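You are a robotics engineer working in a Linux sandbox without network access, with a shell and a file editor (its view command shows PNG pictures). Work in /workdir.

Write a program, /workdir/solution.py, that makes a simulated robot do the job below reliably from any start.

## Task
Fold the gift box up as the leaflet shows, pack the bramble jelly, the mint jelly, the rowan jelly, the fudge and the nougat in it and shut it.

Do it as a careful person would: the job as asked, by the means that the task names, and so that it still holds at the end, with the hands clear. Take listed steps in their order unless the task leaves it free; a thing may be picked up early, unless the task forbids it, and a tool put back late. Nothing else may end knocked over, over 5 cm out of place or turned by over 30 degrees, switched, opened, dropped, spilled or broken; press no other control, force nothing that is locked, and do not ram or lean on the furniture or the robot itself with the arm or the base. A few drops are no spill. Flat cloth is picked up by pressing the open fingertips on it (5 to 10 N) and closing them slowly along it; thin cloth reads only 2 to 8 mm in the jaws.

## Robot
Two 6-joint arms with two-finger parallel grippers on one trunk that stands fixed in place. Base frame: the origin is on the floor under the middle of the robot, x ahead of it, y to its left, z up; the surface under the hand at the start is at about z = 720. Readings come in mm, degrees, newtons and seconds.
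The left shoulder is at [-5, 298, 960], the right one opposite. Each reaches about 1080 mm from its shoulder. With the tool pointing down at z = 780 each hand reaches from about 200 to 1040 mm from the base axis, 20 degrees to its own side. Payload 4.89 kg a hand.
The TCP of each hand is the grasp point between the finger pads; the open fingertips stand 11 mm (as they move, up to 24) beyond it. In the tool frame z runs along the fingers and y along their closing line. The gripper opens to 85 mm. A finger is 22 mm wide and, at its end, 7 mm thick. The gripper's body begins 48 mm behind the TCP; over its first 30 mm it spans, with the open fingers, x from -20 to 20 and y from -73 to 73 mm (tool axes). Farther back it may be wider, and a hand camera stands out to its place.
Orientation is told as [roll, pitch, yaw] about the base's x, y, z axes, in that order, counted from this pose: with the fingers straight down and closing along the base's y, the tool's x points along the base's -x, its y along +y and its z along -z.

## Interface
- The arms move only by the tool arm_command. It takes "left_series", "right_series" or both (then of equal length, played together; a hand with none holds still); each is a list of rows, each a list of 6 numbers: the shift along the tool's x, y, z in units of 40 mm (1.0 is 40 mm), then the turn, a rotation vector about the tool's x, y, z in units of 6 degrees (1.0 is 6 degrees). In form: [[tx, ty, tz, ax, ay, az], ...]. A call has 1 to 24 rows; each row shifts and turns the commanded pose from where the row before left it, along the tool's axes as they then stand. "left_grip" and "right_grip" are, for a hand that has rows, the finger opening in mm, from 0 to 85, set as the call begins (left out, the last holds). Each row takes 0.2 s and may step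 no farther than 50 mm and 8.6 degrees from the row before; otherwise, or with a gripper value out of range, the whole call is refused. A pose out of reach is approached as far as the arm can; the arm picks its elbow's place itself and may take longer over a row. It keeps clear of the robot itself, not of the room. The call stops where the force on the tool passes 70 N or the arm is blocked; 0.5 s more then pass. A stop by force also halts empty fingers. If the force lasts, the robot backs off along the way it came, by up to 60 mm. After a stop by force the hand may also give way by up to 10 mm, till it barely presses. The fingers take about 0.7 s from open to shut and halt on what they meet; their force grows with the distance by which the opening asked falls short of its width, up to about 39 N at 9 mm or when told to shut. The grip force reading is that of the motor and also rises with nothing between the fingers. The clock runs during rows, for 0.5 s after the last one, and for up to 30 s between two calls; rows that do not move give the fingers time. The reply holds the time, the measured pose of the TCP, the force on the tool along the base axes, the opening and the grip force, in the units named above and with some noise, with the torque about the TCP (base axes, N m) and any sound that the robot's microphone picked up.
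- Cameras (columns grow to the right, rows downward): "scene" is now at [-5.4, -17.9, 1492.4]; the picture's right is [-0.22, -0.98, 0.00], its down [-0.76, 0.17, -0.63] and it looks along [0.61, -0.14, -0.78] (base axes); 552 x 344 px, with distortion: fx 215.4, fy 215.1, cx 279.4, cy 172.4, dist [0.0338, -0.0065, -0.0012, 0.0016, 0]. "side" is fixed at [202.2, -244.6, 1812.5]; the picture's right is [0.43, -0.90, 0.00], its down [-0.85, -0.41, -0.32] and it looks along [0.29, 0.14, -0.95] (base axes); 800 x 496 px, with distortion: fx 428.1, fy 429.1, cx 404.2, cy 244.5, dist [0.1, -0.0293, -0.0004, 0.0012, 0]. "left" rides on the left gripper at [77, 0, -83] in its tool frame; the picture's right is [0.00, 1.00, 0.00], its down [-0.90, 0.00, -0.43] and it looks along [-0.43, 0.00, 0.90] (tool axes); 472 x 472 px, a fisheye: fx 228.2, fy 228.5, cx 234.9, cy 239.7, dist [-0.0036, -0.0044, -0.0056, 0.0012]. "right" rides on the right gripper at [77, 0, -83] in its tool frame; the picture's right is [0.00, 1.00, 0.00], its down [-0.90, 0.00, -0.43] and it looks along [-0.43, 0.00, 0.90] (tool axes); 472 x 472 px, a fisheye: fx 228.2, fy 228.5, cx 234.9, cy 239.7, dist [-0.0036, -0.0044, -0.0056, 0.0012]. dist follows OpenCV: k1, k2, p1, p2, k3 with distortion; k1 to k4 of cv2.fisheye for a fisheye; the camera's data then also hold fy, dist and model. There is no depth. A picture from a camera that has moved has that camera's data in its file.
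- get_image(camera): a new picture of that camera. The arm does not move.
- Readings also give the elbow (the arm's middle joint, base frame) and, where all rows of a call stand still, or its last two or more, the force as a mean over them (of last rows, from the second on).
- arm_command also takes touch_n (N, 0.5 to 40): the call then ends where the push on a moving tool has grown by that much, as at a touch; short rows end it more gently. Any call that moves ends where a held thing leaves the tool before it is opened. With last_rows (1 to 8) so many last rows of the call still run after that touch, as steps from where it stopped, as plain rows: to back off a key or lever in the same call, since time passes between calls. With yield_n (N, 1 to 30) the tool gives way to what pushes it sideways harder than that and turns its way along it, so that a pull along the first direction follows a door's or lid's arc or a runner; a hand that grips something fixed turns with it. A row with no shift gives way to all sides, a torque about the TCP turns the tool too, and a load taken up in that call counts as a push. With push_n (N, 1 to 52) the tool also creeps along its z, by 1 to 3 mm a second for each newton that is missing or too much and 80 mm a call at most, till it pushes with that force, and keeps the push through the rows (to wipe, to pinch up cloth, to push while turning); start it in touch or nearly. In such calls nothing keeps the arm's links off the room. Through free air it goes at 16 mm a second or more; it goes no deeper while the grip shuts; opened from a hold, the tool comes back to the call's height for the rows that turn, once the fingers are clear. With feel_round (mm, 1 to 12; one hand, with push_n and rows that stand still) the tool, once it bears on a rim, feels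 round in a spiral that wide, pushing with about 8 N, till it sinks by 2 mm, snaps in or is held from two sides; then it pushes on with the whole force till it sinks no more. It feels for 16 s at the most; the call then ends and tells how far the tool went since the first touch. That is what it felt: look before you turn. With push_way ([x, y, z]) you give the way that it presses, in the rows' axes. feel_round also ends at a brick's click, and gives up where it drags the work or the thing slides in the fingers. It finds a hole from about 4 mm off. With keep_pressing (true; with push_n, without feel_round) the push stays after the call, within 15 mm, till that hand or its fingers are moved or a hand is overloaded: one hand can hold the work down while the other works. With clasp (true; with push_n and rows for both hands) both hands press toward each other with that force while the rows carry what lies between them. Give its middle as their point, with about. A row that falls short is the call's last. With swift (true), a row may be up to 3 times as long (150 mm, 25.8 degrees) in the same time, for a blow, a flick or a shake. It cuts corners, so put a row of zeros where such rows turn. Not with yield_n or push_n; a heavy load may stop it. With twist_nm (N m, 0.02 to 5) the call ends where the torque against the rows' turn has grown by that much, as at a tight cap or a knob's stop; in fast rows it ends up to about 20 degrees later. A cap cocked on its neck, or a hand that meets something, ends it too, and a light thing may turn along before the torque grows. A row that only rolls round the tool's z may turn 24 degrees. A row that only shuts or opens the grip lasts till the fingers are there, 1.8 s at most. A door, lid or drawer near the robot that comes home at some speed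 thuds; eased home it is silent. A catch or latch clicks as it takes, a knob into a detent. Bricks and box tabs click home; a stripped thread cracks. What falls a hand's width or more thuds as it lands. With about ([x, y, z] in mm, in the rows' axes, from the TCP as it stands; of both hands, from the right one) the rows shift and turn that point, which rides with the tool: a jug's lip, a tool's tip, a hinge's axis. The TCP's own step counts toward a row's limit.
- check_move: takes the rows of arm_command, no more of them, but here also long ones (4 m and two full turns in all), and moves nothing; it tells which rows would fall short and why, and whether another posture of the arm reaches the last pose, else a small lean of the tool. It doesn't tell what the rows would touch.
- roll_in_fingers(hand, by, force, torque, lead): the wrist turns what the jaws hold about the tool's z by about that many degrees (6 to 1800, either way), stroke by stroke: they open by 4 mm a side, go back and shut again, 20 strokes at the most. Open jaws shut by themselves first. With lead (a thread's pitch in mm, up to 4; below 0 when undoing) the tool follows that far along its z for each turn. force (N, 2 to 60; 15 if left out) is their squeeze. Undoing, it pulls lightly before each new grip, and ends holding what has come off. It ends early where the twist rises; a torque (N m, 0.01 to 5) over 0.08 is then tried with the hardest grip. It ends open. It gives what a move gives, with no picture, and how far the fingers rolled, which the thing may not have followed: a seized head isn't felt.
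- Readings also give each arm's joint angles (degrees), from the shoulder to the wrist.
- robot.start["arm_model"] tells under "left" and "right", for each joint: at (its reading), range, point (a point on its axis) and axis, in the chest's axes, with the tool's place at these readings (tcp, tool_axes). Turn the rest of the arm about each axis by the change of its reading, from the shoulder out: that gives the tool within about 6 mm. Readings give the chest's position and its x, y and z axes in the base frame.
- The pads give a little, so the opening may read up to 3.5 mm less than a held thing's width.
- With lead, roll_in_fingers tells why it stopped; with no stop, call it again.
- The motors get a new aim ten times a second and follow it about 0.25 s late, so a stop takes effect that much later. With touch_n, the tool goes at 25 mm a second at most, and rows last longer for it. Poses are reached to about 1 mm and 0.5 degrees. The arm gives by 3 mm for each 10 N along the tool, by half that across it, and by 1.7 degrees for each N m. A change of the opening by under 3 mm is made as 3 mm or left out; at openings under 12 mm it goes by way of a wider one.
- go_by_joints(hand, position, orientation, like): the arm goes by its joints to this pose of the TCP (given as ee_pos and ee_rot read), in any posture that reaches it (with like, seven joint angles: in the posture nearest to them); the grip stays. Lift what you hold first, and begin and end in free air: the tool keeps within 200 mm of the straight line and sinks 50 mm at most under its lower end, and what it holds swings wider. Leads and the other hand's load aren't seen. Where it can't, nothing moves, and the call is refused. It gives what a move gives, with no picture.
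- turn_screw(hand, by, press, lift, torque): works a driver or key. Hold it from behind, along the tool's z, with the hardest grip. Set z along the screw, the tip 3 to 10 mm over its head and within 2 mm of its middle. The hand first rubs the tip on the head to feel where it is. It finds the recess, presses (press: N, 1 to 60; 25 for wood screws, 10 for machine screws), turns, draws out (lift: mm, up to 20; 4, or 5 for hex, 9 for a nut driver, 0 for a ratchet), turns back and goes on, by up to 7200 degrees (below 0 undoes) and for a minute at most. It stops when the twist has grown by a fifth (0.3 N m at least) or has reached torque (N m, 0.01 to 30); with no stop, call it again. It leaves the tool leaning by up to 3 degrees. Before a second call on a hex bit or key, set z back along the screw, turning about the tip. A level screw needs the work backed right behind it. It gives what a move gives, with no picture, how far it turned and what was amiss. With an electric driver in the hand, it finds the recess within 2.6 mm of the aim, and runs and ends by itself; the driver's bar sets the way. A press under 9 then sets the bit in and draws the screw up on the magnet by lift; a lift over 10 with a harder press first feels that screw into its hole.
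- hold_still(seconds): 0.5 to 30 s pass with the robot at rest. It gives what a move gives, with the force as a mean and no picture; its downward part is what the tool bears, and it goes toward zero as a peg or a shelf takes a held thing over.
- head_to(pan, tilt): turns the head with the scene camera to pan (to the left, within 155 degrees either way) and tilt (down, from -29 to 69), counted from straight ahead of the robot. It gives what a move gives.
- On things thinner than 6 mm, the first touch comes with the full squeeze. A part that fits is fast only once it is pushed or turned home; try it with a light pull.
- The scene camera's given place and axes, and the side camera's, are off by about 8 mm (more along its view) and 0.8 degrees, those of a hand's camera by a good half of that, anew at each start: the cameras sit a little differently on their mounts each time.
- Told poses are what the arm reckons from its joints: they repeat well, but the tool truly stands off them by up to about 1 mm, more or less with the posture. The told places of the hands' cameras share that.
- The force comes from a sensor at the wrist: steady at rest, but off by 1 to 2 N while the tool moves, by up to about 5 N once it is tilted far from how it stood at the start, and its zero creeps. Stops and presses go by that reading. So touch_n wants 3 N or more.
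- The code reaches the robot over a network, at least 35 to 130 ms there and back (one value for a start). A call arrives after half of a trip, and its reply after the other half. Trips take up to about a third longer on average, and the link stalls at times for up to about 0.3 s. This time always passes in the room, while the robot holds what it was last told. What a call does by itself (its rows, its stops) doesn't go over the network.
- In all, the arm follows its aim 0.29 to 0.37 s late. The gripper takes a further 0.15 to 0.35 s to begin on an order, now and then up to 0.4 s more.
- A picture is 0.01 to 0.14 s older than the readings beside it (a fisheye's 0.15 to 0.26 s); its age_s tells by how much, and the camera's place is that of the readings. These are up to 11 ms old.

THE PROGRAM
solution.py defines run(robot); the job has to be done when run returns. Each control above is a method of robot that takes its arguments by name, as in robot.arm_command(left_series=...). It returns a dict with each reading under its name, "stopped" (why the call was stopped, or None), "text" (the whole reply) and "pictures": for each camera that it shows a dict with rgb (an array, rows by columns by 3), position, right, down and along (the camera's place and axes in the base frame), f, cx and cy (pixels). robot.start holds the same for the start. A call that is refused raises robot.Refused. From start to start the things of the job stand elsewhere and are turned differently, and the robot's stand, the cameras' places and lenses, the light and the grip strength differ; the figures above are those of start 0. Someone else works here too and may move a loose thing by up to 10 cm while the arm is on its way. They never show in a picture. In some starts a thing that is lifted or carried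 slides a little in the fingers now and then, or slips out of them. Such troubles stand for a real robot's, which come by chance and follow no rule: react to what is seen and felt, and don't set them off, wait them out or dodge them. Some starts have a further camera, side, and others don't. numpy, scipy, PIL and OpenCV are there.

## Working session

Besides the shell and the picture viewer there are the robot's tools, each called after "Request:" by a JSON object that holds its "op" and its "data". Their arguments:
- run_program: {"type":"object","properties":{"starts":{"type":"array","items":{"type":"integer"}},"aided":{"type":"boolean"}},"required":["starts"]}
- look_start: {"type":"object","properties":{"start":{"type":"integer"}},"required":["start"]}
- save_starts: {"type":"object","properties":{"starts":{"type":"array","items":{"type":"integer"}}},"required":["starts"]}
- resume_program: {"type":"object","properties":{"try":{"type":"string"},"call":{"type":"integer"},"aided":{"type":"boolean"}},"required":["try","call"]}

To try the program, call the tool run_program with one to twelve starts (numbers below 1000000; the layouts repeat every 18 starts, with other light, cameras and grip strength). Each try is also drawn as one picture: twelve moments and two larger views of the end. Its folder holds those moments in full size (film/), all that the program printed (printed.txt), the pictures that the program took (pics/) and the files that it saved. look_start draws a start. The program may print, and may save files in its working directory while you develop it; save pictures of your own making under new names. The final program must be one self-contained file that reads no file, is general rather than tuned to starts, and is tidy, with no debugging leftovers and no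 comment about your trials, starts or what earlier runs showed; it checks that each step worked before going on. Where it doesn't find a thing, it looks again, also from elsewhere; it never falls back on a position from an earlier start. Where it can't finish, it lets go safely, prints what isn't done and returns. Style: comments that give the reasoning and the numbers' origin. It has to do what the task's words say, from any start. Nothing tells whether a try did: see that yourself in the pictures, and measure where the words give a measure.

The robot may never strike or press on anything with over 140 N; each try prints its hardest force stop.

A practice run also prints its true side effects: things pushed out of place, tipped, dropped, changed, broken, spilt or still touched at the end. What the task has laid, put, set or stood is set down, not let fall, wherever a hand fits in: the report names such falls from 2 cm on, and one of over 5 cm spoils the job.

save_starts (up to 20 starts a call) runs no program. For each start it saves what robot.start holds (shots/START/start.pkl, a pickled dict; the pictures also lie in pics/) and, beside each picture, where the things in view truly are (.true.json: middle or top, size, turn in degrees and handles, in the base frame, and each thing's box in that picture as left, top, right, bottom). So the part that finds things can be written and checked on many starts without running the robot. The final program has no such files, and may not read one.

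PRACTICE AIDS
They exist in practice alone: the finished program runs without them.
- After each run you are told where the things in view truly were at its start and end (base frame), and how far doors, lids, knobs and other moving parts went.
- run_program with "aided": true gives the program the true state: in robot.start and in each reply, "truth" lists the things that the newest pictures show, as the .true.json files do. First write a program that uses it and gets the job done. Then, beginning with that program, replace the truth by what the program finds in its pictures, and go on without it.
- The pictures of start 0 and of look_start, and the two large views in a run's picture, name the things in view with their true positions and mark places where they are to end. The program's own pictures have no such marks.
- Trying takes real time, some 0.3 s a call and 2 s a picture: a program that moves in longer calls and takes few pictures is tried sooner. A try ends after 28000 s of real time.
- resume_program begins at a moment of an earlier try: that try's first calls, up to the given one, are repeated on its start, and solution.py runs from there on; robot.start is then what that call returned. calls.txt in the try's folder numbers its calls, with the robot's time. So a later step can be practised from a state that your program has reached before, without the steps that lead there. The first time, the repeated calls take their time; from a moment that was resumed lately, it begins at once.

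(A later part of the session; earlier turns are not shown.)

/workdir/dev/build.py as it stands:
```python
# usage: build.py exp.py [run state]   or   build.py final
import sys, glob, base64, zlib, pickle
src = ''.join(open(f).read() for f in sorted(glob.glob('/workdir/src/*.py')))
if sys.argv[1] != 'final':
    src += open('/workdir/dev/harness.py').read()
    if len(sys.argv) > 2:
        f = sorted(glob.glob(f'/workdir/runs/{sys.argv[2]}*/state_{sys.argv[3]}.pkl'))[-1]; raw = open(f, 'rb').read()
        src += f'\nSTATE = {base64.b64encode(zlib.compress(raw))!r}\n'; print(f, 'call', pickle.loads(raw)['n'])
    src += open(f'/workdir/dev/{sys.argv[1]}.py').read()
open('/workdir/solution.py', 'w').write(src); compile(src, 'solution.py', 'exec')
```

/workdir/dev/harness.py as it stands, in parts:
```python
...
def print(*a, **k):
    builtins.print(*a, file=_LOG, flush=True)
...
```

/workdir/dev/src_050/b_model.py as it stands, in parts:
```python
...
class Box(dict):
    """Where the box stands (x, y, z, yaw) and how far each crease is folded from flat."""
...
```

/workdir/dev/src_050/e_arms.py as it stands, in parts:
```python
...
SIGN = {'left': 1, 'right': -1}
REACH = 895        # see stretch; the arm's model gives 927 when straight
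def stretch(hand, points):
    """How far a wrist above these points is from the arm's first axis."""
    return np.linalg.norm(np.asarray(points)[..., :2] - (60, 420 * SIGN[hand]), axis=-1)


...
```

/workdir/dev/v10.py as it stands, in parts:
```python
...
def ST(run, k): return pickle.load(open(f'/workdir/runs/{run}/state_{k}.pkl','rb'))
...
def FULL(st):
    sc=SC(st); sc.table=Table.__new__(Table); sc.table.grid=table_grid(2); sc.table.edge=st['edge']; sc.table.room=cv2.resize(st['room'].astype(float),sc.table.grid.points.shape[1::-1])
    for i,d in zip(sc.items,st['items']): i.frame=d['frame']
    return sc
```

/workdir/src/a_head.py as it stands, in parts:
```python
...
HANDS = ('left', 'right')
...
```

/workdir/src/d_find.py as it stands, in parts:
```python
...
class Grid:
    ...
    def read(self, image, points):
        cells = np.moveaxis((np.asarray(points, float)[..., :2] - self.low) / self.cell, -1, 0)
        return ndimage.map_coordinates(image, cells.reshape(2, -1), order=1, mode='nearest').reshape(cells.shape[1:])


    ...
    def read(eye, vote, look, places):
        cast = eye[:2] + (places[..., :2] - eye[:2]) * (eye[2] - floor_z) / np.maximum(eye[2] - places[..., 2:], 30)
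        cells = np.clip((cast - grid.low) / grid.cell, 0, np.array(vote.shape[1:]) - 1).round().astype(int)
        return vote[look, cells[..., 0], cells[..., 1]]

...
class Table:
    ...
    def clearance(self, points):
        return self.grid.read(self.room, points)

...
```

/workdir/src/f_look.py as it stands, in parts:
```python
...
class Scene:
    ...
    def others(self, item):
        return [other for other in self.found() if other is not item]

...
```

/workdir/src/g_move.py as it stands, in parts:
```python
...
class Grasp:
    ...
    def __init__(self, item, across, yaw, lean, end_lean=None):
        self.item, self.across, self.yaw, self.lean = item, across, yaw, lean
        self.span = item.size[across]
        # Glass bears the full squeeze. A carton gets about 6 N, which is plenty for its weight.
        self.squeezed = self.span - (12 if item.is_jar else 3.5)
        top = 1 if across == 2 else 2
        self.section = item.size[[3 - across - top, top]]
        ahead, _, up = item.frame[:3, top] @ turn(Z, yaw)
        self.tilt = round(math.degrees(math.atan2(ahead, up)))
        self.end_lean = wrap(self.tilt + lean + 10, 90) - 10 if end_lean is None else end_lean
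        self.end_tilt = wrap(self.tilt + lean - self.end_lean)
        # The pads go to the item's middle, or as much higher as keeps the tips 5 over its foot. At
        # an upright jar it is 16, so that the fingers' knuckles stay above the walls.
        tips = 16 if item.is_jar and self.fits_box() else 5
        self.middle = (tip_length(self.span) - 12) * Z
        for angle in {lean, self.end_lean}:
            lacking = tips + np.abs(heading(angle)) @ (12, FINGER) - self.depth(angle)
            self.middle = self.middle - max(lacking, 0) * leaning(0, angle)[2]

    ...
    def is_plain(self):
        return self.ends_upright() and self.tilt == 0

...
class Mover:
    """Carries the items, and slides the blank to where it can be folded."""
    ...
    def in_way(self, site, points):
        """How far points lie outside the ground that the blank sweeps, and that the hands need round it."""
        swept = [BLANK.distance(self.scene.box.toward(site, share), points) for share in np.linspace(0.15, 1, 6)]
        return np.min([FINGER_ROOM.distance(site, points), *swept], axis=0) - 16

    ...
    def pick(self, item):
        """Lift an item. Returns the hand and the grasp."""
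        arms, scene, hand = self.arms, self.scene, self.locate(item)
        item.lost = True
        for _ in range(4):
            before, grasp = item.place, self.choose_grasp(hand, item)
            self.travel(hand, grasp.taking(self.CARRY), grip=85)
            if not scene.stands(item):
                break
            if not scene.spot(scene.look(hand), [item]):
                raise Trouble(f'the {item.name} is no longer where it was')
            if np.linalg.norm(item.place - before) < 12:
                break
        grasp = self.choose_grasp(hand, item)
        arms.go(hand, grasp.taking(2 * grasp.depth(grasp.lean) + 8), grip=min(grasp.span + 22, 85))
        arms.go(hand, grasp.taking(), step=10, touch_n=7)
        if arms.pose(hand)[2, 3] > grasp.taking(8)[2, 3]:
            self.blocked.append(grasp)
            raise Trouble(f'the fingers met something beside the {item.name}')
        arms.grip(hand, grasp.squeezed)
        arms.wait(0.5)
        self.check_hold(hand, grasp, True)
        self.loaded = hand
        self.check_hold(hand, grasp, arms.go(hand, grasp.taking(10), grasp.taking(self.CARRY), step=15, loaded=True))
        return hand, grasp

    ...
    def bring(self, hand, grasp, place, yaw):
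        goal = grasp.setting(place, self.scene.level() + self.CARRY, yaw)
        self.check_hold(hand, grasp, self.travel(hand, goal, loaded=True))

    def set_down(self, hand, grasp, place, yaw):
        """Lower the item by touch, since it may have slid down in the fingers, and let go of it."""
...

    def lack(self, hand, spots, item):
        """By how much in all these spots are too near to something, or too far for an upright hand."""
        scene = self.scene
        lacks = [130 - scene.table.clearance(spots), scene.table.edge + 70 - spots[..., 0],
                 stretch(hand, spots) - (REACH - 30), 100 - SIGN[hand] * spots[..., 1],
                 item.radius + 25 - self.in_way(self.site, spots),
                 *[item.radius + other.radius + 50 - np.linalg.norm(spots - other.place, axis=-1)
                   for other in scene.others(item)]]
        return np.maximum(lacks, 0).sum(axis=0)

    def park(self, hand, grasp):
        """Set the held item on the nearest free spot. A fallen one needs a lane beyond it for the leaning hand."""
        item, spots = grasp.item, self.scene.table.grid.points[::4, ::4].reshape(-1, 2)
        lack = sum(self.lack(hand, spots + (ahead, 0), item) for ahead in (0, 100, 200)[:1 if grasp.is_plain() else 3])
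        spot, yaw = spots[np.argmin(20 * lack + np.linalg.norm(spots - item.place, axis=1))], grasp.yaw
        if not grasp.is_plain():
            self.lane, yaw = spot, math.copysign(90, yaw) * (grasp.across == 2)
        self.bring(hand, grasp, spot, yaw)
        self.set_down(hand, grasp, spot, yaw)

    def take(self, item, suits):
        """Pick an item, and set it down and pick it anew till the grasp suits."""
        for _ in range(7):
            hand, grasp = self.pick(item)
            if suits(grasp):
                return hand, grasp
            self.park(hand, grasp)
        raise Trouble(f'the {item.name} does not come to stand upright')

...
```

```bash
cd /workdir && python3 - <<'E'
import sys; sys.path.insert(0,'dev'); from ed import sub, cut
sub('src/g_move.py', """        self.item, self.across, self.yaw, self.lean = item, across, yaw, lean
""", """        self.item, self.place, self.across, self.yaw, self.lean = item, item.place, across, yaw, lean
""")
sub('src/g_move.py', """            self.blocked.append(grasp)
""", """            self.blocked.append(grasp)
            self.lane = None
""")
cut('src/g_move.py', "    def lack(self", "    def take(self", '''    def lack(self, hand, spots, item):
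        """By how much in all these spots are too near to something, or too far for an upright hand."""
        scene = self.scene
        # The open gripper's knuckles stand 73 out from its middle, and may come lower than a jar's top.
        round_things = [(other.place, other.radius + 88) for other in scene.others(item)]
        round_things += [(grasp.place, 50) for grasp in self.blocked]
        lacks = [130 - scene.table.clearance(spots), scene.table.edge + 70 - spots[..., 0],
                 stretch(hand, spots) - (REACH - 30), 100 - SIGN[hand] * spots[..., 1],
                 item.radius + 25 - self.in_way(self.site, spots),
                 *[2 * (radius - np.linalg.norm(spots - place, axis=-1)) for place, radius in round_things]]
        return np.maximum(lacks, 0).sum(axis=0)

    def park(self, hand, grasp):
        """Set the held item on the nearest free spot. A fallen one needs a lane beyond it for the leaning hand."""
        item, spots = grasp.item, self.scene.table.grid.points[::4, ::4].reshape(-1, 2)
        lane = [0] if grasp.is_plain() else [0, 35, 70, 110, 200]
        lack = sum(self.lack(hand, spots + (ahead, 0), item) for ahead in lane)
        spot, yaw = spots[np.argmin(20 * lack + np.linalg.norm(spots - item.place, axis=1))], grasp.yaw
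        if not grasp.is_plain():
            self.lane, yaw = spot, math.copysign(90, yaw) * (grasp.across == 2)
        self.bring(hand, grasp, spot, yaw)
        self.set_down(hand, grasp, spot, yaw)

''')
E
grep -n "def place" -B2 -A4 src/d_find.py
python3 - <<'E'
exec(open('/workdir/dev/v10.py').read())
st=ST('053_start6',9)
sc=FULL(st); m=Mover(None,sc); m.site=Box(st['site'])
it=sc.items[1]
spots=sc.table.grid.points[::4,::4].reshape(-1,2)
for hand in HANDS:
    lack=sum(m.lack(hand,spots+(a,0),it) for a in (0,35,70,110,200))
    k=np.argsort(lack)[:3]; print(hand,spots[k].tolist(),lack[k].round(0), (lack==0).sum())
E
python3 dev/build.py x5 050_start6 8
```

```text
13-
14-    @property
15:    def place(self):
16-        return self.frame[:2, 3]
17-
18-    def stand(self, place, yaw, floor_z):
19-        self.frame = pose((*place, floor_z + self.size[2] / 2), turn(Z, yaw))
left [[676.0, 648.0], [676.0, 656.0], [676.0, 664.0]] [0. 0. 0.] 173
right [[716.0, -560.0], [708.0, -560.0], [724.0, -560.0]] [33. 36. 38.] 0
/workdir/runs/050_start6/state_8.pkl call 376
```

Request:
{"op": "resume_program", "data": {"try": "050_start6", "call": 376, "aided": true}}

```text
start 6: the program ran to its end; ended at 1131 s after 290 calls; force stops 0; side effects: none; picture: runs/054_start6/film.png
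truly, at the start (base frame, mm): gift box middle [799.0, -60.0, 721.0], turned -8.0 degrees; bramble jelly middle [639.0, -256.0, 741.0], turned 76.0 degrees; gift box inside top [800.0, -58.0, 723.0], turned -8.0 degrees; mint jelly middle [701.0, -352.0, 741.0], turned -115.0 degrees; rowan jelly middle [740.0, -453.0, 741.0], turned -149.0 degrees; fudge middle [775.0, 403.0, 732.0], turned -109.0 degrees; nougat middle [899.0, 429.0, 732.0], turned 29.0 degrees; gift box inner wall middle [774.0, -228.0, 721.0], turned to -0.0 degrees (shut 90.0, open 0.0); gift box wall top middle [779.0, -200.0, 721.0], turned to -0.0 degrees (shut 90.0, open 0.0); gift box left front ear middle [662.0, -153.0, 721.0], turned to -0.0 degrees (shut 90.0, open 0.0); gift box left lid wing middle [721.0, 177.0, 721.0], turned to 0.0 degrees (shut 90.0, open 0.0); gift box front wall middle [783.0, -171.0, 721.0], turned to -0.0 degrees (shut 90.0, open 0.0); gift box lid flap middle [847.0, 258.0, 721.0], turned to 0.0 degrees (shut 90.0, open 0.0); gift box lid middle [832.0, 157.0, 721.0], turned to 0.0 degrees (shut 90.0, open 0.0); gift box left back ear middle [695.0, 68.0, 721.0], turned to 0.0 degrees (shut 90.0, open 0.0); gift box right front ear middle [903.0, -189.0, 721.0], turned to -0.0 degrees (shut 90.0, open 0.0)
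truly, at the end (base frame, mm): gift box middle [763.0, -476.0, 760.0], turned -96.0 degrees; bramble jelly middle [846.0, -504.0, 764.0], turned -71.0 degrees; gift box inside top [765.0, -476.0, 761.0], turned -96.0 degrees; mint jelly middle [706.0, -550.0, 772.0], turned 82.0 degrees; rowan jelly middle [739.0, -453.0, 741.0], turned -150.0 degrees; fudge middle [775.0, 403.0, 732.0], turned -109.0 degrees; nougat middle [899.0, 429.0, 732.0], turned 29.0 degrees; gift box left side middle [776.0, -389.0, 808.0], turned to 89.6 degrees (shut 90.0, open 0.0); gift box left back ear middle [858.0, -421.0, 787.0], turned to 84.5 degrees (shut 90.0, open 0.0); gift box left front ear middle [691.0, -413.0, 815.0], turned to 89.6 degrees (shut 90.0, open 0.0); gift box left lid wing middle [992.0, -410.0, 786.0], turned to 90.7 degrees (shut 90.0, open 0.0); gift box back wall middle [873.0, -483.0, 745.0], turned to 10.2 degrees (shut 90.0, open 0.0); gift box inner wall middle [688.0, -478.0, 798.0], turned to 85.8 degrees (shut 90.0, open 0.0); gift box wall top middle [688.0, -484.0, 823.0], turned to 93.4 degrees (shut 90.0, open 0.0); gift box front wall middle [681.0, -478.0, 799.0], turned to 89.5 degrees (shut 90.0, open 0.0); gift box lid middle [980.0, -493.0, 745.0], turned to -0.4 degrees (shut 90.0, open 0.0)
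truly, parts that move: gift box inner wall turns from 90 (shut) to 0 (open) degrees: -0 at the start, -0 to 108.5 on the way, 85.8 at the end; gift box wall top turns from 90 (shut) to 0 (open) degrees: -0 at the start, -0 to 96.2 on the way, 93.4 at the end; gift box left front ear turns from 90 (shut) to 0 (open) degrees: -0 at the start, -3.3 to 140.2 on the way, 89.6 at the end; gift box left lid wing turns from 90 (shut) to 0 (open) degrees: 0 at the start, 0 to 153 on the way, 90.7 at the end; gift box front wall turns from 90 (shut) to 0 (open) degrees: -0 at the start, -0 to 95.6 on the way, 89.5 at the end; gift box lid flap turns from 90 (shut) to 0 (open) degrees: 0 at the start, 0 to 134.4 on the way, 79.2 at the end; gift box lid turns from 90 (shut) to 0 (open) degrees: 0 at the start, -1.2 to 14.4 on the way, -0.4 at the end; gift box left back ear turns from 90 (shut) to 0 (open) degrees: 0 at the start, -3.2 to 150.4 on the way, 84.5 at the end
```

```bash
cd /workdir && cut -c1-230 runs/054_start6/log.txt | sed -n 1,90p
```

```text
== 8 pack the bramble jelly: call 376 t=0
   spot[381] bra at [ 645. -431.] err [-4.  1.] z741.0
   hold[386] bra a1 y0 l0>0 t0 w=41.6 g=30.6 z=757.7 F[1.3 0.3 0.1]
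   hold[387] bra a1 y0 l0>0 t0 w=41.6 g=30.3 z=837.6 F[ 1.2 -0.1 -1. ]
   hold[388] bra a1 y0 l0>0 t0 w=41.6 g=30.6 z=837.5 F[ 0.7 -0.4 -0.8]
   DROP bramble jelly (10, -72)
   hold[391] bra a1 y0 l0>0 t0 w=85.2 g=0.0 z=837.4 F[ 1.3 -0.2  0.1] STOPPED
TROUBLE pack the bramble jelly : the bramble jelly is not in the fingers ['pack:1284', '_bring:1912', '_ch:1834', 'check_hold:1196']
   TT[393]  LS=89.6 RS=89.6 LFE=89.6 RFE=89.6 LBE=88.8 RBE=85.1 FW=89.5 WT=93.4 IW=85.7 lF[-0.4  0.9 -0.6] rF[ 1.3 -0.2  0.1]
   fallen[405] >fit_item:919>find_fallen:1851 bra q=0.39 at [ 750.9 -153.3  744.4] top [0. 1. 0.] x [-0. -0. -1.] | truth [751.0, -152.0, 745.0] 90
   fallen[418] >fit_item:919>find_fallen:1851 bra q=0.51 at [ 751.  -152.9  742.7] top [0. 1. 0.] x [ 0.  0. -1.] | truth [751.0, -152.0, 745.0] 90
   hold[426] bra a1 y89 l0>0 t90 w=41.2 g=30.3 z=753.1 F[ 0.9  0.2 -0.3]
   hold[427] bra a1 y89 l0>0 t90 w=41.2 g=30.7 z=833.2 F[ 1.3  0.4 -0.8]
   hold[428] bra a1 y89 l0>0 t90 w=41.2 g=30.0 z=832.4 F[ 1.  -0.2 -1.1]
   hold[430] bra a1 y89 l0>0 t90 w=41.2 g=30.5 z=750.1 F[1.1 0.3 2.4]
   fallen[447] >fit_item:919>find_fallen:1851 bra q=0.34 at [ 708.5 -551.8  741.8] top [1. 0. 0.] x [ 0.  0. -1.] | truth [710.0, -551.0, 741.0] 90
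   hold[455] bra a1 y2 l-55>35 t90 w=41.6 g=30.9 z=749.0 F[ 1.  -0.3  0. ]
   hold[456] bra a1 y2 l-55>35 t90 w=41.6 g=31.0 z=828.9 F[ 1.3 -0.7 -1.4]
   hold[457] bra a1 y2 l-55>35 t90 w=41.6 g=31.2 z=829.7 F[ 1.8  1.1 -0.8]
   hold[459] bra a1 y2 l-55>35 t90 w=41.6 g=30.8 z=748.3 F[2.3 1.5 2.5]
   fallen[476] >fit_item:919>find_fallen:1851 bra q=0.58 at [ 708.8 -561.5  737.7] top [ 0. -0.  1.] x [-0.  1.  0.] | truth [710.0, -560.0, 741.0] 0
   spot[481] bra at [ 706. -559.] err [-4.  1.] z741.0
   hold[486] bra a1 y0 l0>0 t0 w=41.6 g=31.3 z=758.6 F[0.8 0.3 0.2]
   hold[487] bra a1 y0 l0>0 t0 w=41.6 g=31.1 z=838.1 F[ 1.   0.6 -1.9]
   hold[488] bra a1 y0 l0>0 t0 w=41.6 g=31.5 z=837.5 F[ 1.1 -0.1 -1.5]
[491] t=887 pack:1285 0.63 box 737.6 -103.6 719.4 -1.7 (err -2.4 -0.6 -0.7) RBE=84/85 FL=80
   [493] pack:1288>set_down:1210 stopped in row 7 (right hand): TOUCH
   hold[493] bra a1 y0 l0>0 t0 w=41.6 g=31.5 z=767.2 F[1.1 0.3 0.6]
   spot[500] bra at [685. -63.] err [-2.  1.] z744.0
== 9 pack the mint jelly: call 500 t=901
   spot[505] min at [ 821. -391.] err [-4.  1.] z741.0
   hold[510] min a1 y0 l0>0 t0 w=42.8 g=32.4 z=759.3 F[ 1.3  0.6 -0.3]
   hold[511] min a1 y0 l0>0 t0 w=42.8 g=32.8 z=839.3 F[ 1.1  0.6 -1.4]
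   hold[512] min a1 y0 l0>0 t0 w=42.8 g=33.0 z=837.5 F[ 0.9  0.3 -1.1]
   DROP mint jelly (-35, 20)
   hold[515] min a1 y0 l0>0 t0 w=85.2 g=0.1 z=837.8 F[ 1.2  0.6 -0.7] STOPPED
TROUBLE pack the mint jelly : the mint jelly is not in the fingers ['pack:1284', '_bring:1912', '_ch:1834', 'check_hold:1196']
   TT[517]  LS=89.6 RS=89.6 LFE=89.6 LBE=88.7 RBE=85.1 FW=89.5 WT=93.4 IW=85.7 lF[-0.1  1.  -0.2] rF[ 1.2  0.6 -0.7]
   fallen[529] >fit_item:919>find_fallen:1851 min q=0.54 at [ 810.  -157.   747.7] top [ 0.6 -0.2 -0.8] x [-0.8  0.2 -0.6] | truth [814.0, -161.0, 744.0] 90
   fallen[542] >fit_item:919>find_fallen:1851 min q=0.61 at [ 811.6 -161.8  742.6] top [ 0.  1. -0.] x [ 0.  0. -1.] | truth [814.0, -161.0, 744.0] 90
   hold[550] min a1 y88 l0>0 t90 w=44.4 g=33.0 z=754.2 F[1.1 0.3 0.5]
   hold[551] min a1 y88 l0>0 t90 w=44.4 g=32.6 z=833.0 F[ 1.1  1.  -3. ]
   hold[552] min a1 y88 l0>0 t90 w=44.4 g=32.0 z=831.2 F[ 0.8  0.7 -2.6]
   [553] pack:1279>take:1253>park:1245>set_down:1209 stopped in row 10 (right hand): TOUCH
   hold[553] min a1 y88 l0>0 t90 w=44.4 g=32.8 z=795.6 F[ 1.9  0.8 -0.2]
TROUBLE pack the mint jelly : the mint jelly met something on its way down ['pack:1279', 'take:1253', 'park:1245', 'set_down:1213']
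   TT[555]  LS=89.6 RS=90.0 LFE=89.6 RFE=89.6 RBE=85.1 FW=89.5 WT=93.4 IW=85.8 BW=8.3 lF[ 0.3  0.5 -0.2] rF[ 1.9  0.8 -0.2]
   [556] let_go:1296 stopped in row 3 (right hand): TOUCH
   spot[564] bra at [ 868. -516.] err [ 22. -12.] z764.0
   spot[568] bra at [ 865. -534.] err [ 19. -30.] z764.0
   fallen[568] >fit_item:919>find_fallen:1851 min q=0.15 at [ 957.4 -214.3  741.6] top [-0.1  0.5  0.9] x [-0.2  0.8 -0.5] | truth [706.0, -550.0, 772.0] 99
   fallen[581] >fit_item:919>find_fallen:1851 min q=0.01 at [1008.8 -454.4  743.6] top [-0.3 -0.8  0.5] x [-0.2 -0.5 -0.9] | truth [706.0, -550.0, 772.0] 99
TROUBLE pack the mint jelly : the mint jelly is no longer where it was ['pack:1274', 'locate:1163', 'examine:935']
   TT[583]  LS=89.6 LFE=89.6 LBE=84.5 FW=89.5 WT=93.4 IW=85.8 BW=10.2 LW=90.7 lF[ 0.1  1.2 -0.2] rF[ 1.5  0.3 -1. ]
   spot[591] bra at [ 868. -516.] err [ 22. -12.] z764.0
   spot[595] bra at [ 865. -534.] err [ 19. -30.] z764.0
   fallen[595] >fit_item:919>find_fallen:1851 min q=0.23 at [ 956.9 -212.7  741.7] top [-0.2  0.5  0.9] x [-0.3  0.8 -0.5] | truth [706.0, -550.0, 772.0] 99
   fallen[608] >fit_item:919>find_fallen:1851 min q=0.08 at [ 957.2 -212.7  742.8] top [ 0.5 -0.1  0.8] x [ 0.8 -0.1 -0.5] | truth [706.0, -550.0, 772.0] 99
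TROUBLE pack the mint jelly : the mint jelly is no longer where it was ['pack:1274', 'locate:1163', 'examine:935']
   TT[610]  LS=89.6 LFE=89.6 LBE=84.5 FW=89.5 WT=93.4 IW=85.8 BW=10.2 LW=90.7 lF[ 0.4  1.3 -0.5] rF[ 1.1  0.8 -0.2]
   spot[618] bra at [ 868. -516.] err [ 22. -12.] z764.0
   spot[622] bra at [ 865. -534.] err [ 19. -30.] z764.0
   fallen[622] >fit_item:919>find_fallen:1851 min q=0.23 at [ 956.4 -212.   741.8] top [-0.2  0.5  0.8] x [-0.3  0.8 -0.5] | truth [706.0, -550.0, 772.0] 99
   fallen[635] >fit_item:919>find_fallen:1851 min q=0.07 at [ 957.9 -213.6  742.3] top [ 0.4 -0.1  0.9] x [ 0.9 -0.1 -0.4] | truth [706.0, -550.0, 772.0] 99
TROUBLE pack the mint jelly : the mint jelly is no longer where it was ['pack:1274', 'locate:1163', 'examine:935']
   TT[637]  LS=89.6 LFE=89.6 LBE=84.5 FW=89.5 WT=93.4 IW=85.8 BW=10.2 LW=90.7 lF[ 0.4  1.3 -0.7] rF[ 0.4  1.  -0.7]
   spot[645] bra at [ 868. -516.] err [ 22. -12.] z764.0
   spot[649] bra at [ 866. -535.] err [ 20. -31.] z764.0
   fallen[649] >fit_item:919>find_fallen:1851 min q=0.23 at [ 957.  -213.4  741.8] top [-0.1  0.5  0.8] x [-0.1  0.8 -0.5] | truth [706.0, -550.0, 772.0] 99
   fallen[662] >fit_item:919>find_fallen:1851 min q=0.08 at [ 957.9 -213.8  742.3] top [ 0.6 -0.1  0.8] x [ 0.8 -0.1 -0.6] | truth [706.0, -550.0, 772.0] 99
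TROUBLE pack the mint jelly : the mint jelly is no longer where it was ['pack:1274', 'locate:1163', 'examine:935']
   TT[664]  LS=89.6 LFE=89.6 LBE=84.5 FW=89.5 WT=93.4 IW=85.8 BW=10.2 LW=90.7 lF[-0.2  1.4 -0.7] rF[ 1.   1.  -0.2]
GIVE UP
```

View /workdir/runs/054_start6/film.png

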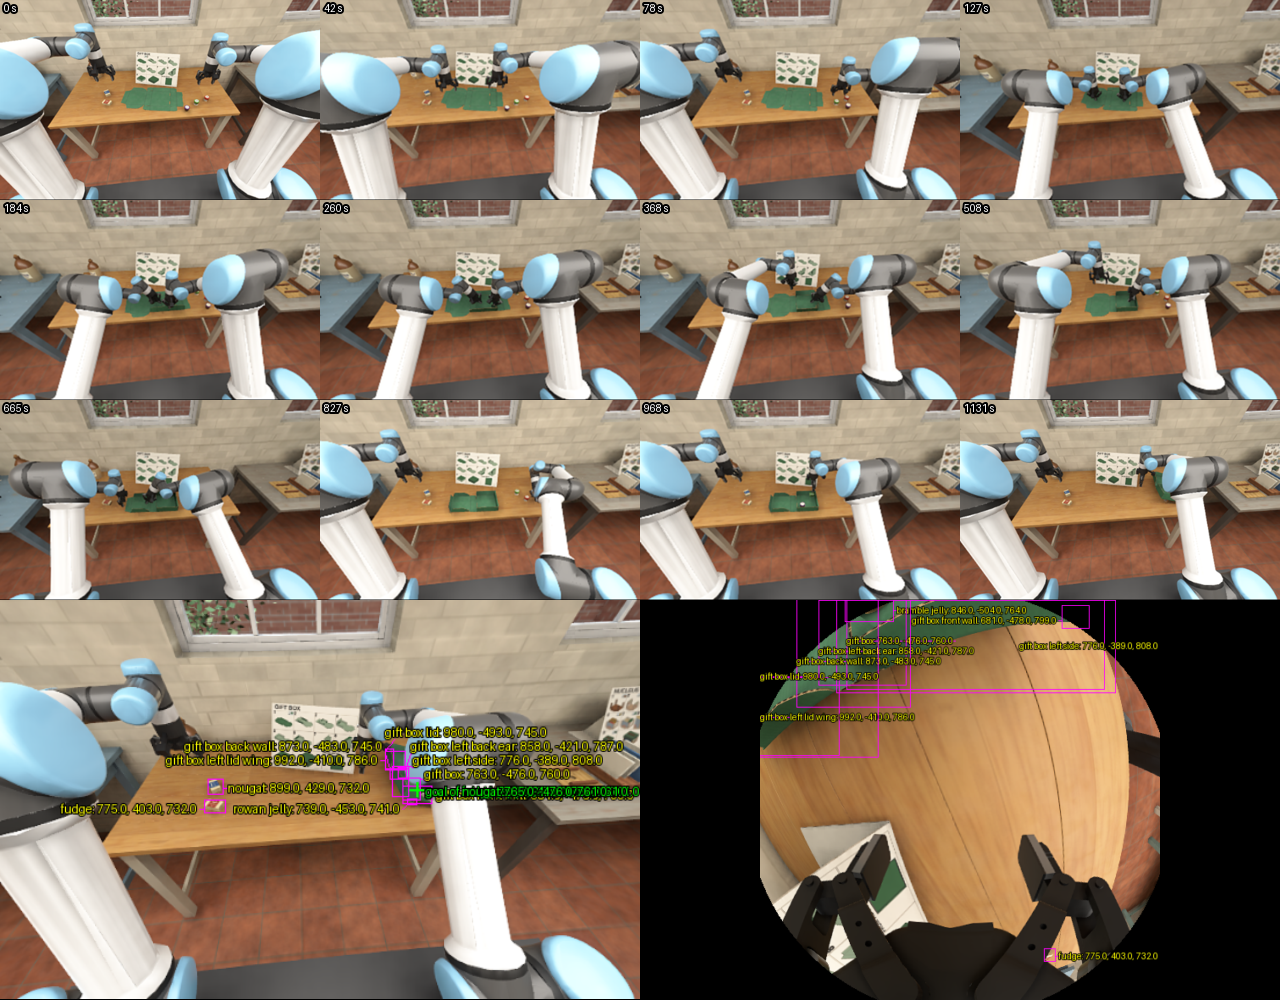

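```bash
cd /workdir && sed -n 1,60p src/d_find.py; grep -l "not in the fingers" runs/050*/log.txt; grep -h -B3 -A6 -E "not in the fingers|left the tool" runs/050*/log.txt | grep -E "hold|TROUBLE|fallen|spot" | cut -c1-200 | head -50
```

```text
# ---------------------------------------------------------------- finding things

class Item:
    """A thing to pack: a glass jar (white disc in a coloured lid) or a cream carton (coloured label on top)."""

    def __init__(self, name, colour, is_jar, slot):
        self.name, self.colour, self.is_jar, self.slot = name, colour, is_jar, slot
        self.size = np.array((43, 43, 42) if is_jar else (70, 42, 24))
        self.radius = 21.5 if is_jar else 41
        self.frame = None   # at its middle, with z toward its top
        self.lost = False   # it has been out of the hand's control, and may lie anywhere and anyhow

    @property
    def place(self):
        return self.frame[:2, 3]

    def stand(self, place, yaw, floor_z):
        self.frame = pose((*place, floor_z + self.size[2] / 2), turn(Z, yaw))

    def upright(self):
        return self.frame[2, 2] > 0.97

    def outline(self):
        """Points round its top and its foot, as seen from above."""
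        rim = np.array([heading(angle) for angle in range(0, 360, 15)])
        if not self.is_jar:
            rim /= np.abs(rim).max(axis=1, keepdims=True)
        return carry(self.frame, np.vstack([np.insert(rim, 2, z, axis=1) for z in (-1, 1)]) * self.size / 2)[:, :2]


def things_to_pack():
    """In the order asked. The slots, in the box's frame, leave room for fingers, wings and flap."""
    return [Item('bramble jelly', 'purple', True, (-57, 37)), Item('mint jelly', 'lime', True, (0, 37)),
            Item('rowan jelly', 'red', True, (57, 37)), Item('fudge', 'red', False, (-33, -29)),
            Item('nougat', 'blue', False, (33, -29))]


def colour_masks(rgb):
    """Colour classes, by hue, saturation and value as measured once the wood is balanced to WOOD."""
    hue, strength, value = np.moveaxis(cv2.cvtColor(rgb / np.float32(255), cv2.COLOR_RGB2HSV), -1, 0)

    def band(low, high, least):
        return ((hue - low) % 360 < (high - low) % 360) & (strength > least) & (value > 0.22)

    return {'wood': band(25, 40, 0.42), 'card': band(116, 165, 0.22), 'pale': (strength < 0.36) & (value > 0.6),
            'red': band(345, 21, 0.38), 'purple': band(260, 345, 0.2), 'lime': band(62, 114, 0.25),
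            'blue': band(200, 245, 0.2), 'maroon': band(300, 22, 0.15) & (value < 0.45),
            'cream': band(35.5, 62, 0) & (strength < 0.48),
            'seen': (value > 0.3) & ((strength > 0.25) | (value > 0.62))}


class Grid:
    """A map of a level plane; rows run along the base's x, columns along its y."""

    def __init__(self, low, high, cell):
        self.low, self.cell = np.array(low, float), cell
        self.points = np.stack(np.meshgrid(*(np.arange(a, b + 0.1, cell) for a, b in zip(low, high)),
                                           indexing='ij'), axis=-1).astype(float)

runs/050_start14/log.txt
runs/050_start15/log.txt
runs/050_start2/log.txt
[120] t=164 sides:1199>pin:1140>hold:1133 0.80 box 716.3 57.6 719.3 -180.3 (err 0.3 1.6 -0.3)
[169] t=265 ears:1237>pin:1140>hold:1133 0.84 box 716.7 57.4 719.3 -180.4 (err -0.3 2.4 -0.4) LS=79/80 RS=80/80
[237] t=409 front_wall:1330>pin:1140>hold:1133 0.78 box 717.0 57.1 719.3 -180.3 (err -0.0 2.1 -0.3) LS=77/77 RS=76/77 LFE=78/79 RFE=83/80
[309] t=546 back_wall:1365>hold:1133 0.67 box 718.5 55.3 719.3 -180.2 (err 0.5 0.3 -0.2)
[337] t=613 wings_and_flap:1393>pin:1140>hold:1133 0.60 box 719.0 57.8 719.3 -180.2 (err 1.0 -0.2 -0.2)
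   spot[395] bra at [ 561. -369.] err [-1.  1.] z741.0
   hold[400] bra y0 l0 w=42.4 g=30.8 z=757.6 F[-1.  -0.9  1.8]
   hold[401] bra y0 l0 w=42.4 g=30.6 z=837.9 F[-0.7 -0.9  0.4]
[98] t=132 sides:1199>pin:1140>hold:1133 0.78 box 734.3 -111.0 719.5 1.9 (err -0.7 -0.0 -0.1)
[148] t=236 ears:1237>pin:1140>hold:1133 0.75 box 732.3 -110.6 719.5 1.2 (err -1.7 -0.6 0.2) LS=79/79 RS=79/80
[216] t=382 front_wall:1330>pin:1140>hold:1133 0.76 box 732.1 -110.8 719.5 1.1 (err -0.9 -0.8 0.1) LS=75/76 RS=76/76 LFE=85/84 RFE=83/82
[296] t=541 back_wall:1365>hold:1133 0.68 box 732.8 -107.2 719.5 0.7 (err -2.2 0.8 -0.3) RBE=84/85
[324] t=610 wings_and_flap:1393>pin:1140>hold:1133 0.54 box 733.2 -108.5 719.5 0.8 (err -0.8 1.5 -0.2)
   spot[382] bra at [ 762. -500.] err [-3.  1.] z741.0
   hold[387] bra y0 l0 w=41.5 g=21.4 z=757.9 F[ 0.7 -0.9  0.3]
   hold[388] bra y0 l0 w=41.5 g=22.2 z=837.2 F[ 0.6 -0.5 -1. ]
   spot[520] nou at [980. 331.] err [-4.  0.] 1 z732.0
   hold[525] nou y19 l10 w=41.2 g=5.9 z=749.2 F[0.5 0.1 1.4]
   hold[526] nou y19 l10 w=38.4 g=0.1 z=811.1 F[ 0.9 -0.3  0.8] STOPPED
TROUBLE pack the nougat : the nougat is not in the fingers ['pack:1015', 'pick:973', '_ch:1563', 'check_hold:980']
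   spot[535] nou at [980. 333.] err [-4.  1.] -1 z732.0
   hold[540] nou y17 l10 w=41.5 g=5.7 z=749.1 F[0.9 0.5 1.7]
   hold[541] nou y17 l10 w=41.2 g=5.8 z=828.7 F[ 0.5 -0.4 -0.1]
   hold[542] nou y17 l10 w=41.2 g=5.5 z=828.8 F[0.8 0.2 0.7]
[592] t=1072 shut_lid:1458>stand_lid_up:1427>hold:1133 0.65 box 731.8 -110.8 719.5 1.1 (err -2.2 1.2 0.1) FL=75
   spot[103] min at [ 644. -376.] err [-2. -1.] z741.0
[115] t=159 sides:1199>pin:1140>hold:1133 0.82 box 752.2 -97.7 719.6 1.8 (err 0.2 -1.7 -0.2)
[165] t=260 ears:1237>pin:1140>hold:1133 0.80 box 752.4 -97.5 719.6 1.7 (err 0.4 -1.5 -0.3) LS=80/80 RS=79/80
[234] t=404 front_wall:1330>pin:1140>hold:1133 0.77 box 752.3 -97.4 719.6 1.9 (err 0.3 -2.4 -0.1) LS=76/76 RS=76/76 LFE=83/81 RFE=81/81
[307] t=543 back_wall:1365>hold:1133 0.71 box 753.9 -96.7 719.6 2.0 (err -0.1 -0.7 -0.0)
[336] t=611 wings_and_flap:1393>pin:1140>hold:1133 0.64 box 754.3 -99.0 719.6 1.9 (err 1.3 0.0 -0.1)
   spot[394] bra at [ 901. -321.] err [-1. -1.] z741.0
   hold[399] bra y0 l0 w=42.8 g=19.2 z=758.3 F[0.  0.3 0.9]
   hold[400] bra y0 l0 w=42.8 g=19.7 z=838.0 F[ 0.2  0.4 -0.6]
   spot[482] fud at [916. 294.] err [-1. -2.] 0 z732.0
   spot[487] fud at [916. 295.] err [-1. -1.] -1 z732.0
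   hold[492] fud y-54 l0 w=41.2 g=7.1 z=747.4 F[ 0.6 -0.3  1.3]
   hold[493] fud y-54 l0 w=38.4 g=0.0 z=827.8 F[ 1.1 -0.4 -0.4] STOPPED
TROUBLE pack the fudge : the fudge is not in the fingers ['pack:1018', 'pick:973', '_ch:1563', 'check_hold:980']
   spot[502] fud at [915. 296.] err [0. 0.] -1 z732.0
   hold[507] fud y-53 l0 w=41.2 g=7.5 z=747.7 F[ 0.5 -0.4  0.7]
   hold[508] fud y-53 l0 w=41.2 g=6.9 z=827.3 F[ 1.1 -0.4 -0.6]
   hold[509] fud y-53 l0 w=41.2 g=7.1 z=827.4 F[ 1.1 -0.1 -0.4]
   spot[526] nou at [669. 499.] err [-2. -2.] 0 z732.0
   hold[531] nou y-11 l0 w=41.2 g=6.6 z=749.1 F[ 0.8 -0.3  0.8]
   hold[532] nou y-11 l0 w=41.2 g=6.6 z=828.7 F[ 1.  -0.4 -0.5]
   hold[533] nou y-11 l0 w=38.4 g=0.1 z=828.1 F[ 1.1 -0.3  0.6] STOPPED
TROUBLE pack the nougat : the nougat is not in the fingers ['pack:1023', '_ch:1563', 'check_hold:980']
   spot[542] nou at [694. 375.] err [-2.  0.] -2 z732.0
   spot[545] nou at [695. 375.] err [-1.  0.] 0 z732.0
```

```bash
cd /workdir; grep -h -A8 -E "STOPPED" runs/050_start2/log.txt | cut -c1-200 | head -30; cat dev/sum.sh dev/pk.sh
```

```text
   hold[465] min y0 l0 w=31.2 g=0.0 z=838.1 F[0.  0.  0.1] STOPPED
TROUBLE pack the mint jelly : the mint jelly is not in the fingers ['pack:1023', '_ch:1563', 'check_hold:980']
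   TT[467]  LS=89.7 RS=89.7 RFE=89.6 LBE=87.3 RBE=87.8 FW=89.5 WT=94.4 IW=84.8 lF[-0.6 -0.4  0.5] rF[0.  0.  0.1]
   spot[474] min NOT SEEN truth {'name': 'mint jelly', 'centre': [748.0, -41.0, 744.0], 'size': [43.0, 43.0, 42.0], 'yaw': -46.0, 'tilt': 180, 'foot_top_z': [723.0, 765.0]}
TROUBLE pack the mint jelly : the mint jelly is no longer where it was ['pack:1015', 'pick:963']
   TT[476]  LS=89.7 RS=89.7 LFE=89.6 RFE=89.6 RBE=87.8 FW=89.5 WT=94.4 IW=84.8 FL=79.5 lF[-0.5 -0.6  1.2] rF[-0.2 -0.1 -0.4]
   spot[484] min NOT SEEN truth {'name': 'mint jelly', 'centre': [748.0, -41.0, 744.0], 'size': [43.0, 43.0, 42.0], 'yaw': -46.0, 'tilt': 180, 'foot_top_z': [723.0, 765.0]}
   spot[488] min NOT SEEN truth {'name': 'mint jelly', 'centre': [748.0, -41.0, 744.0], 'size': [43.0, 43.0, 42.0], 'yaw': -46.0, 'tilt': 180, 'foot_top_z': [723.0, 765.0]}
   spot[492] min NOT SEEN truth {'name': 'mint jelly', 'centre': [748.0, -41.0, 744.0], 'size': [43.0, 43.0, 42.0], 'yaw': -46.0, 'tilt': 180, 'foot_top_z': [723.0, 765.0]}
#!/bin/bash
# short summary of a run's logs: troubles, odd events and the end state
n=$(ls /workdir/runs | tail -1 | cut -c1-3); n=${1:-$n}
for d in /workdir/runs/${n}_*; do echo "#### $(basename $d) $(grep -h '^site' $d/log.txt | cut -c1-20) $(grep -o 'edge .*' $d/log.txt) parks $(grep -c 'park:.*set_down' $d/log.txt)"
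grep -h -E "TROUBLE|GIVE UP|END|NOT SEEN|STOPPED|FAILED|heard|passed its|blocked|reach|truth None" $d/log.txt | grep -v "^== " | grep -v "seat_front_wall.*heard: click, click" | sed 's/ [LR]S=[0-9./]*//g; s/ [LR][FB]E=[0-9./]*//g' | cut -c1-${W:-190} | head -${N:-14}; grep -h "shut_lid.*follow_lid" $d/log.txt | tail -1 | grep -o "BW=.*"; done
#!/bin/bash
# packing log, short
n=$(ls /workdir/runs | tail -1 | cut -c1-3); n=${1:-$n}
for d in /workdir/runs/${n}_${2:-*}; do echo "#### $(basename $d)"; awk '/hold\[/{k=$2 $3 $4 $5 $6; if(k==last && !/STOPPED/) next; last=k} {print}' $d/log.txt | grep -E "^==|hold|fallen|TROUBLE|DROP|GIVE|END|NOT SEEN|heard" | grep -v "== [1-7] " | sed 's/>fit_item:[0-9]*>find_fallen:[0-9]*//; s/ F\[.*\]//; s/  */ /g' | cut -c1-${W:-150}; done
```

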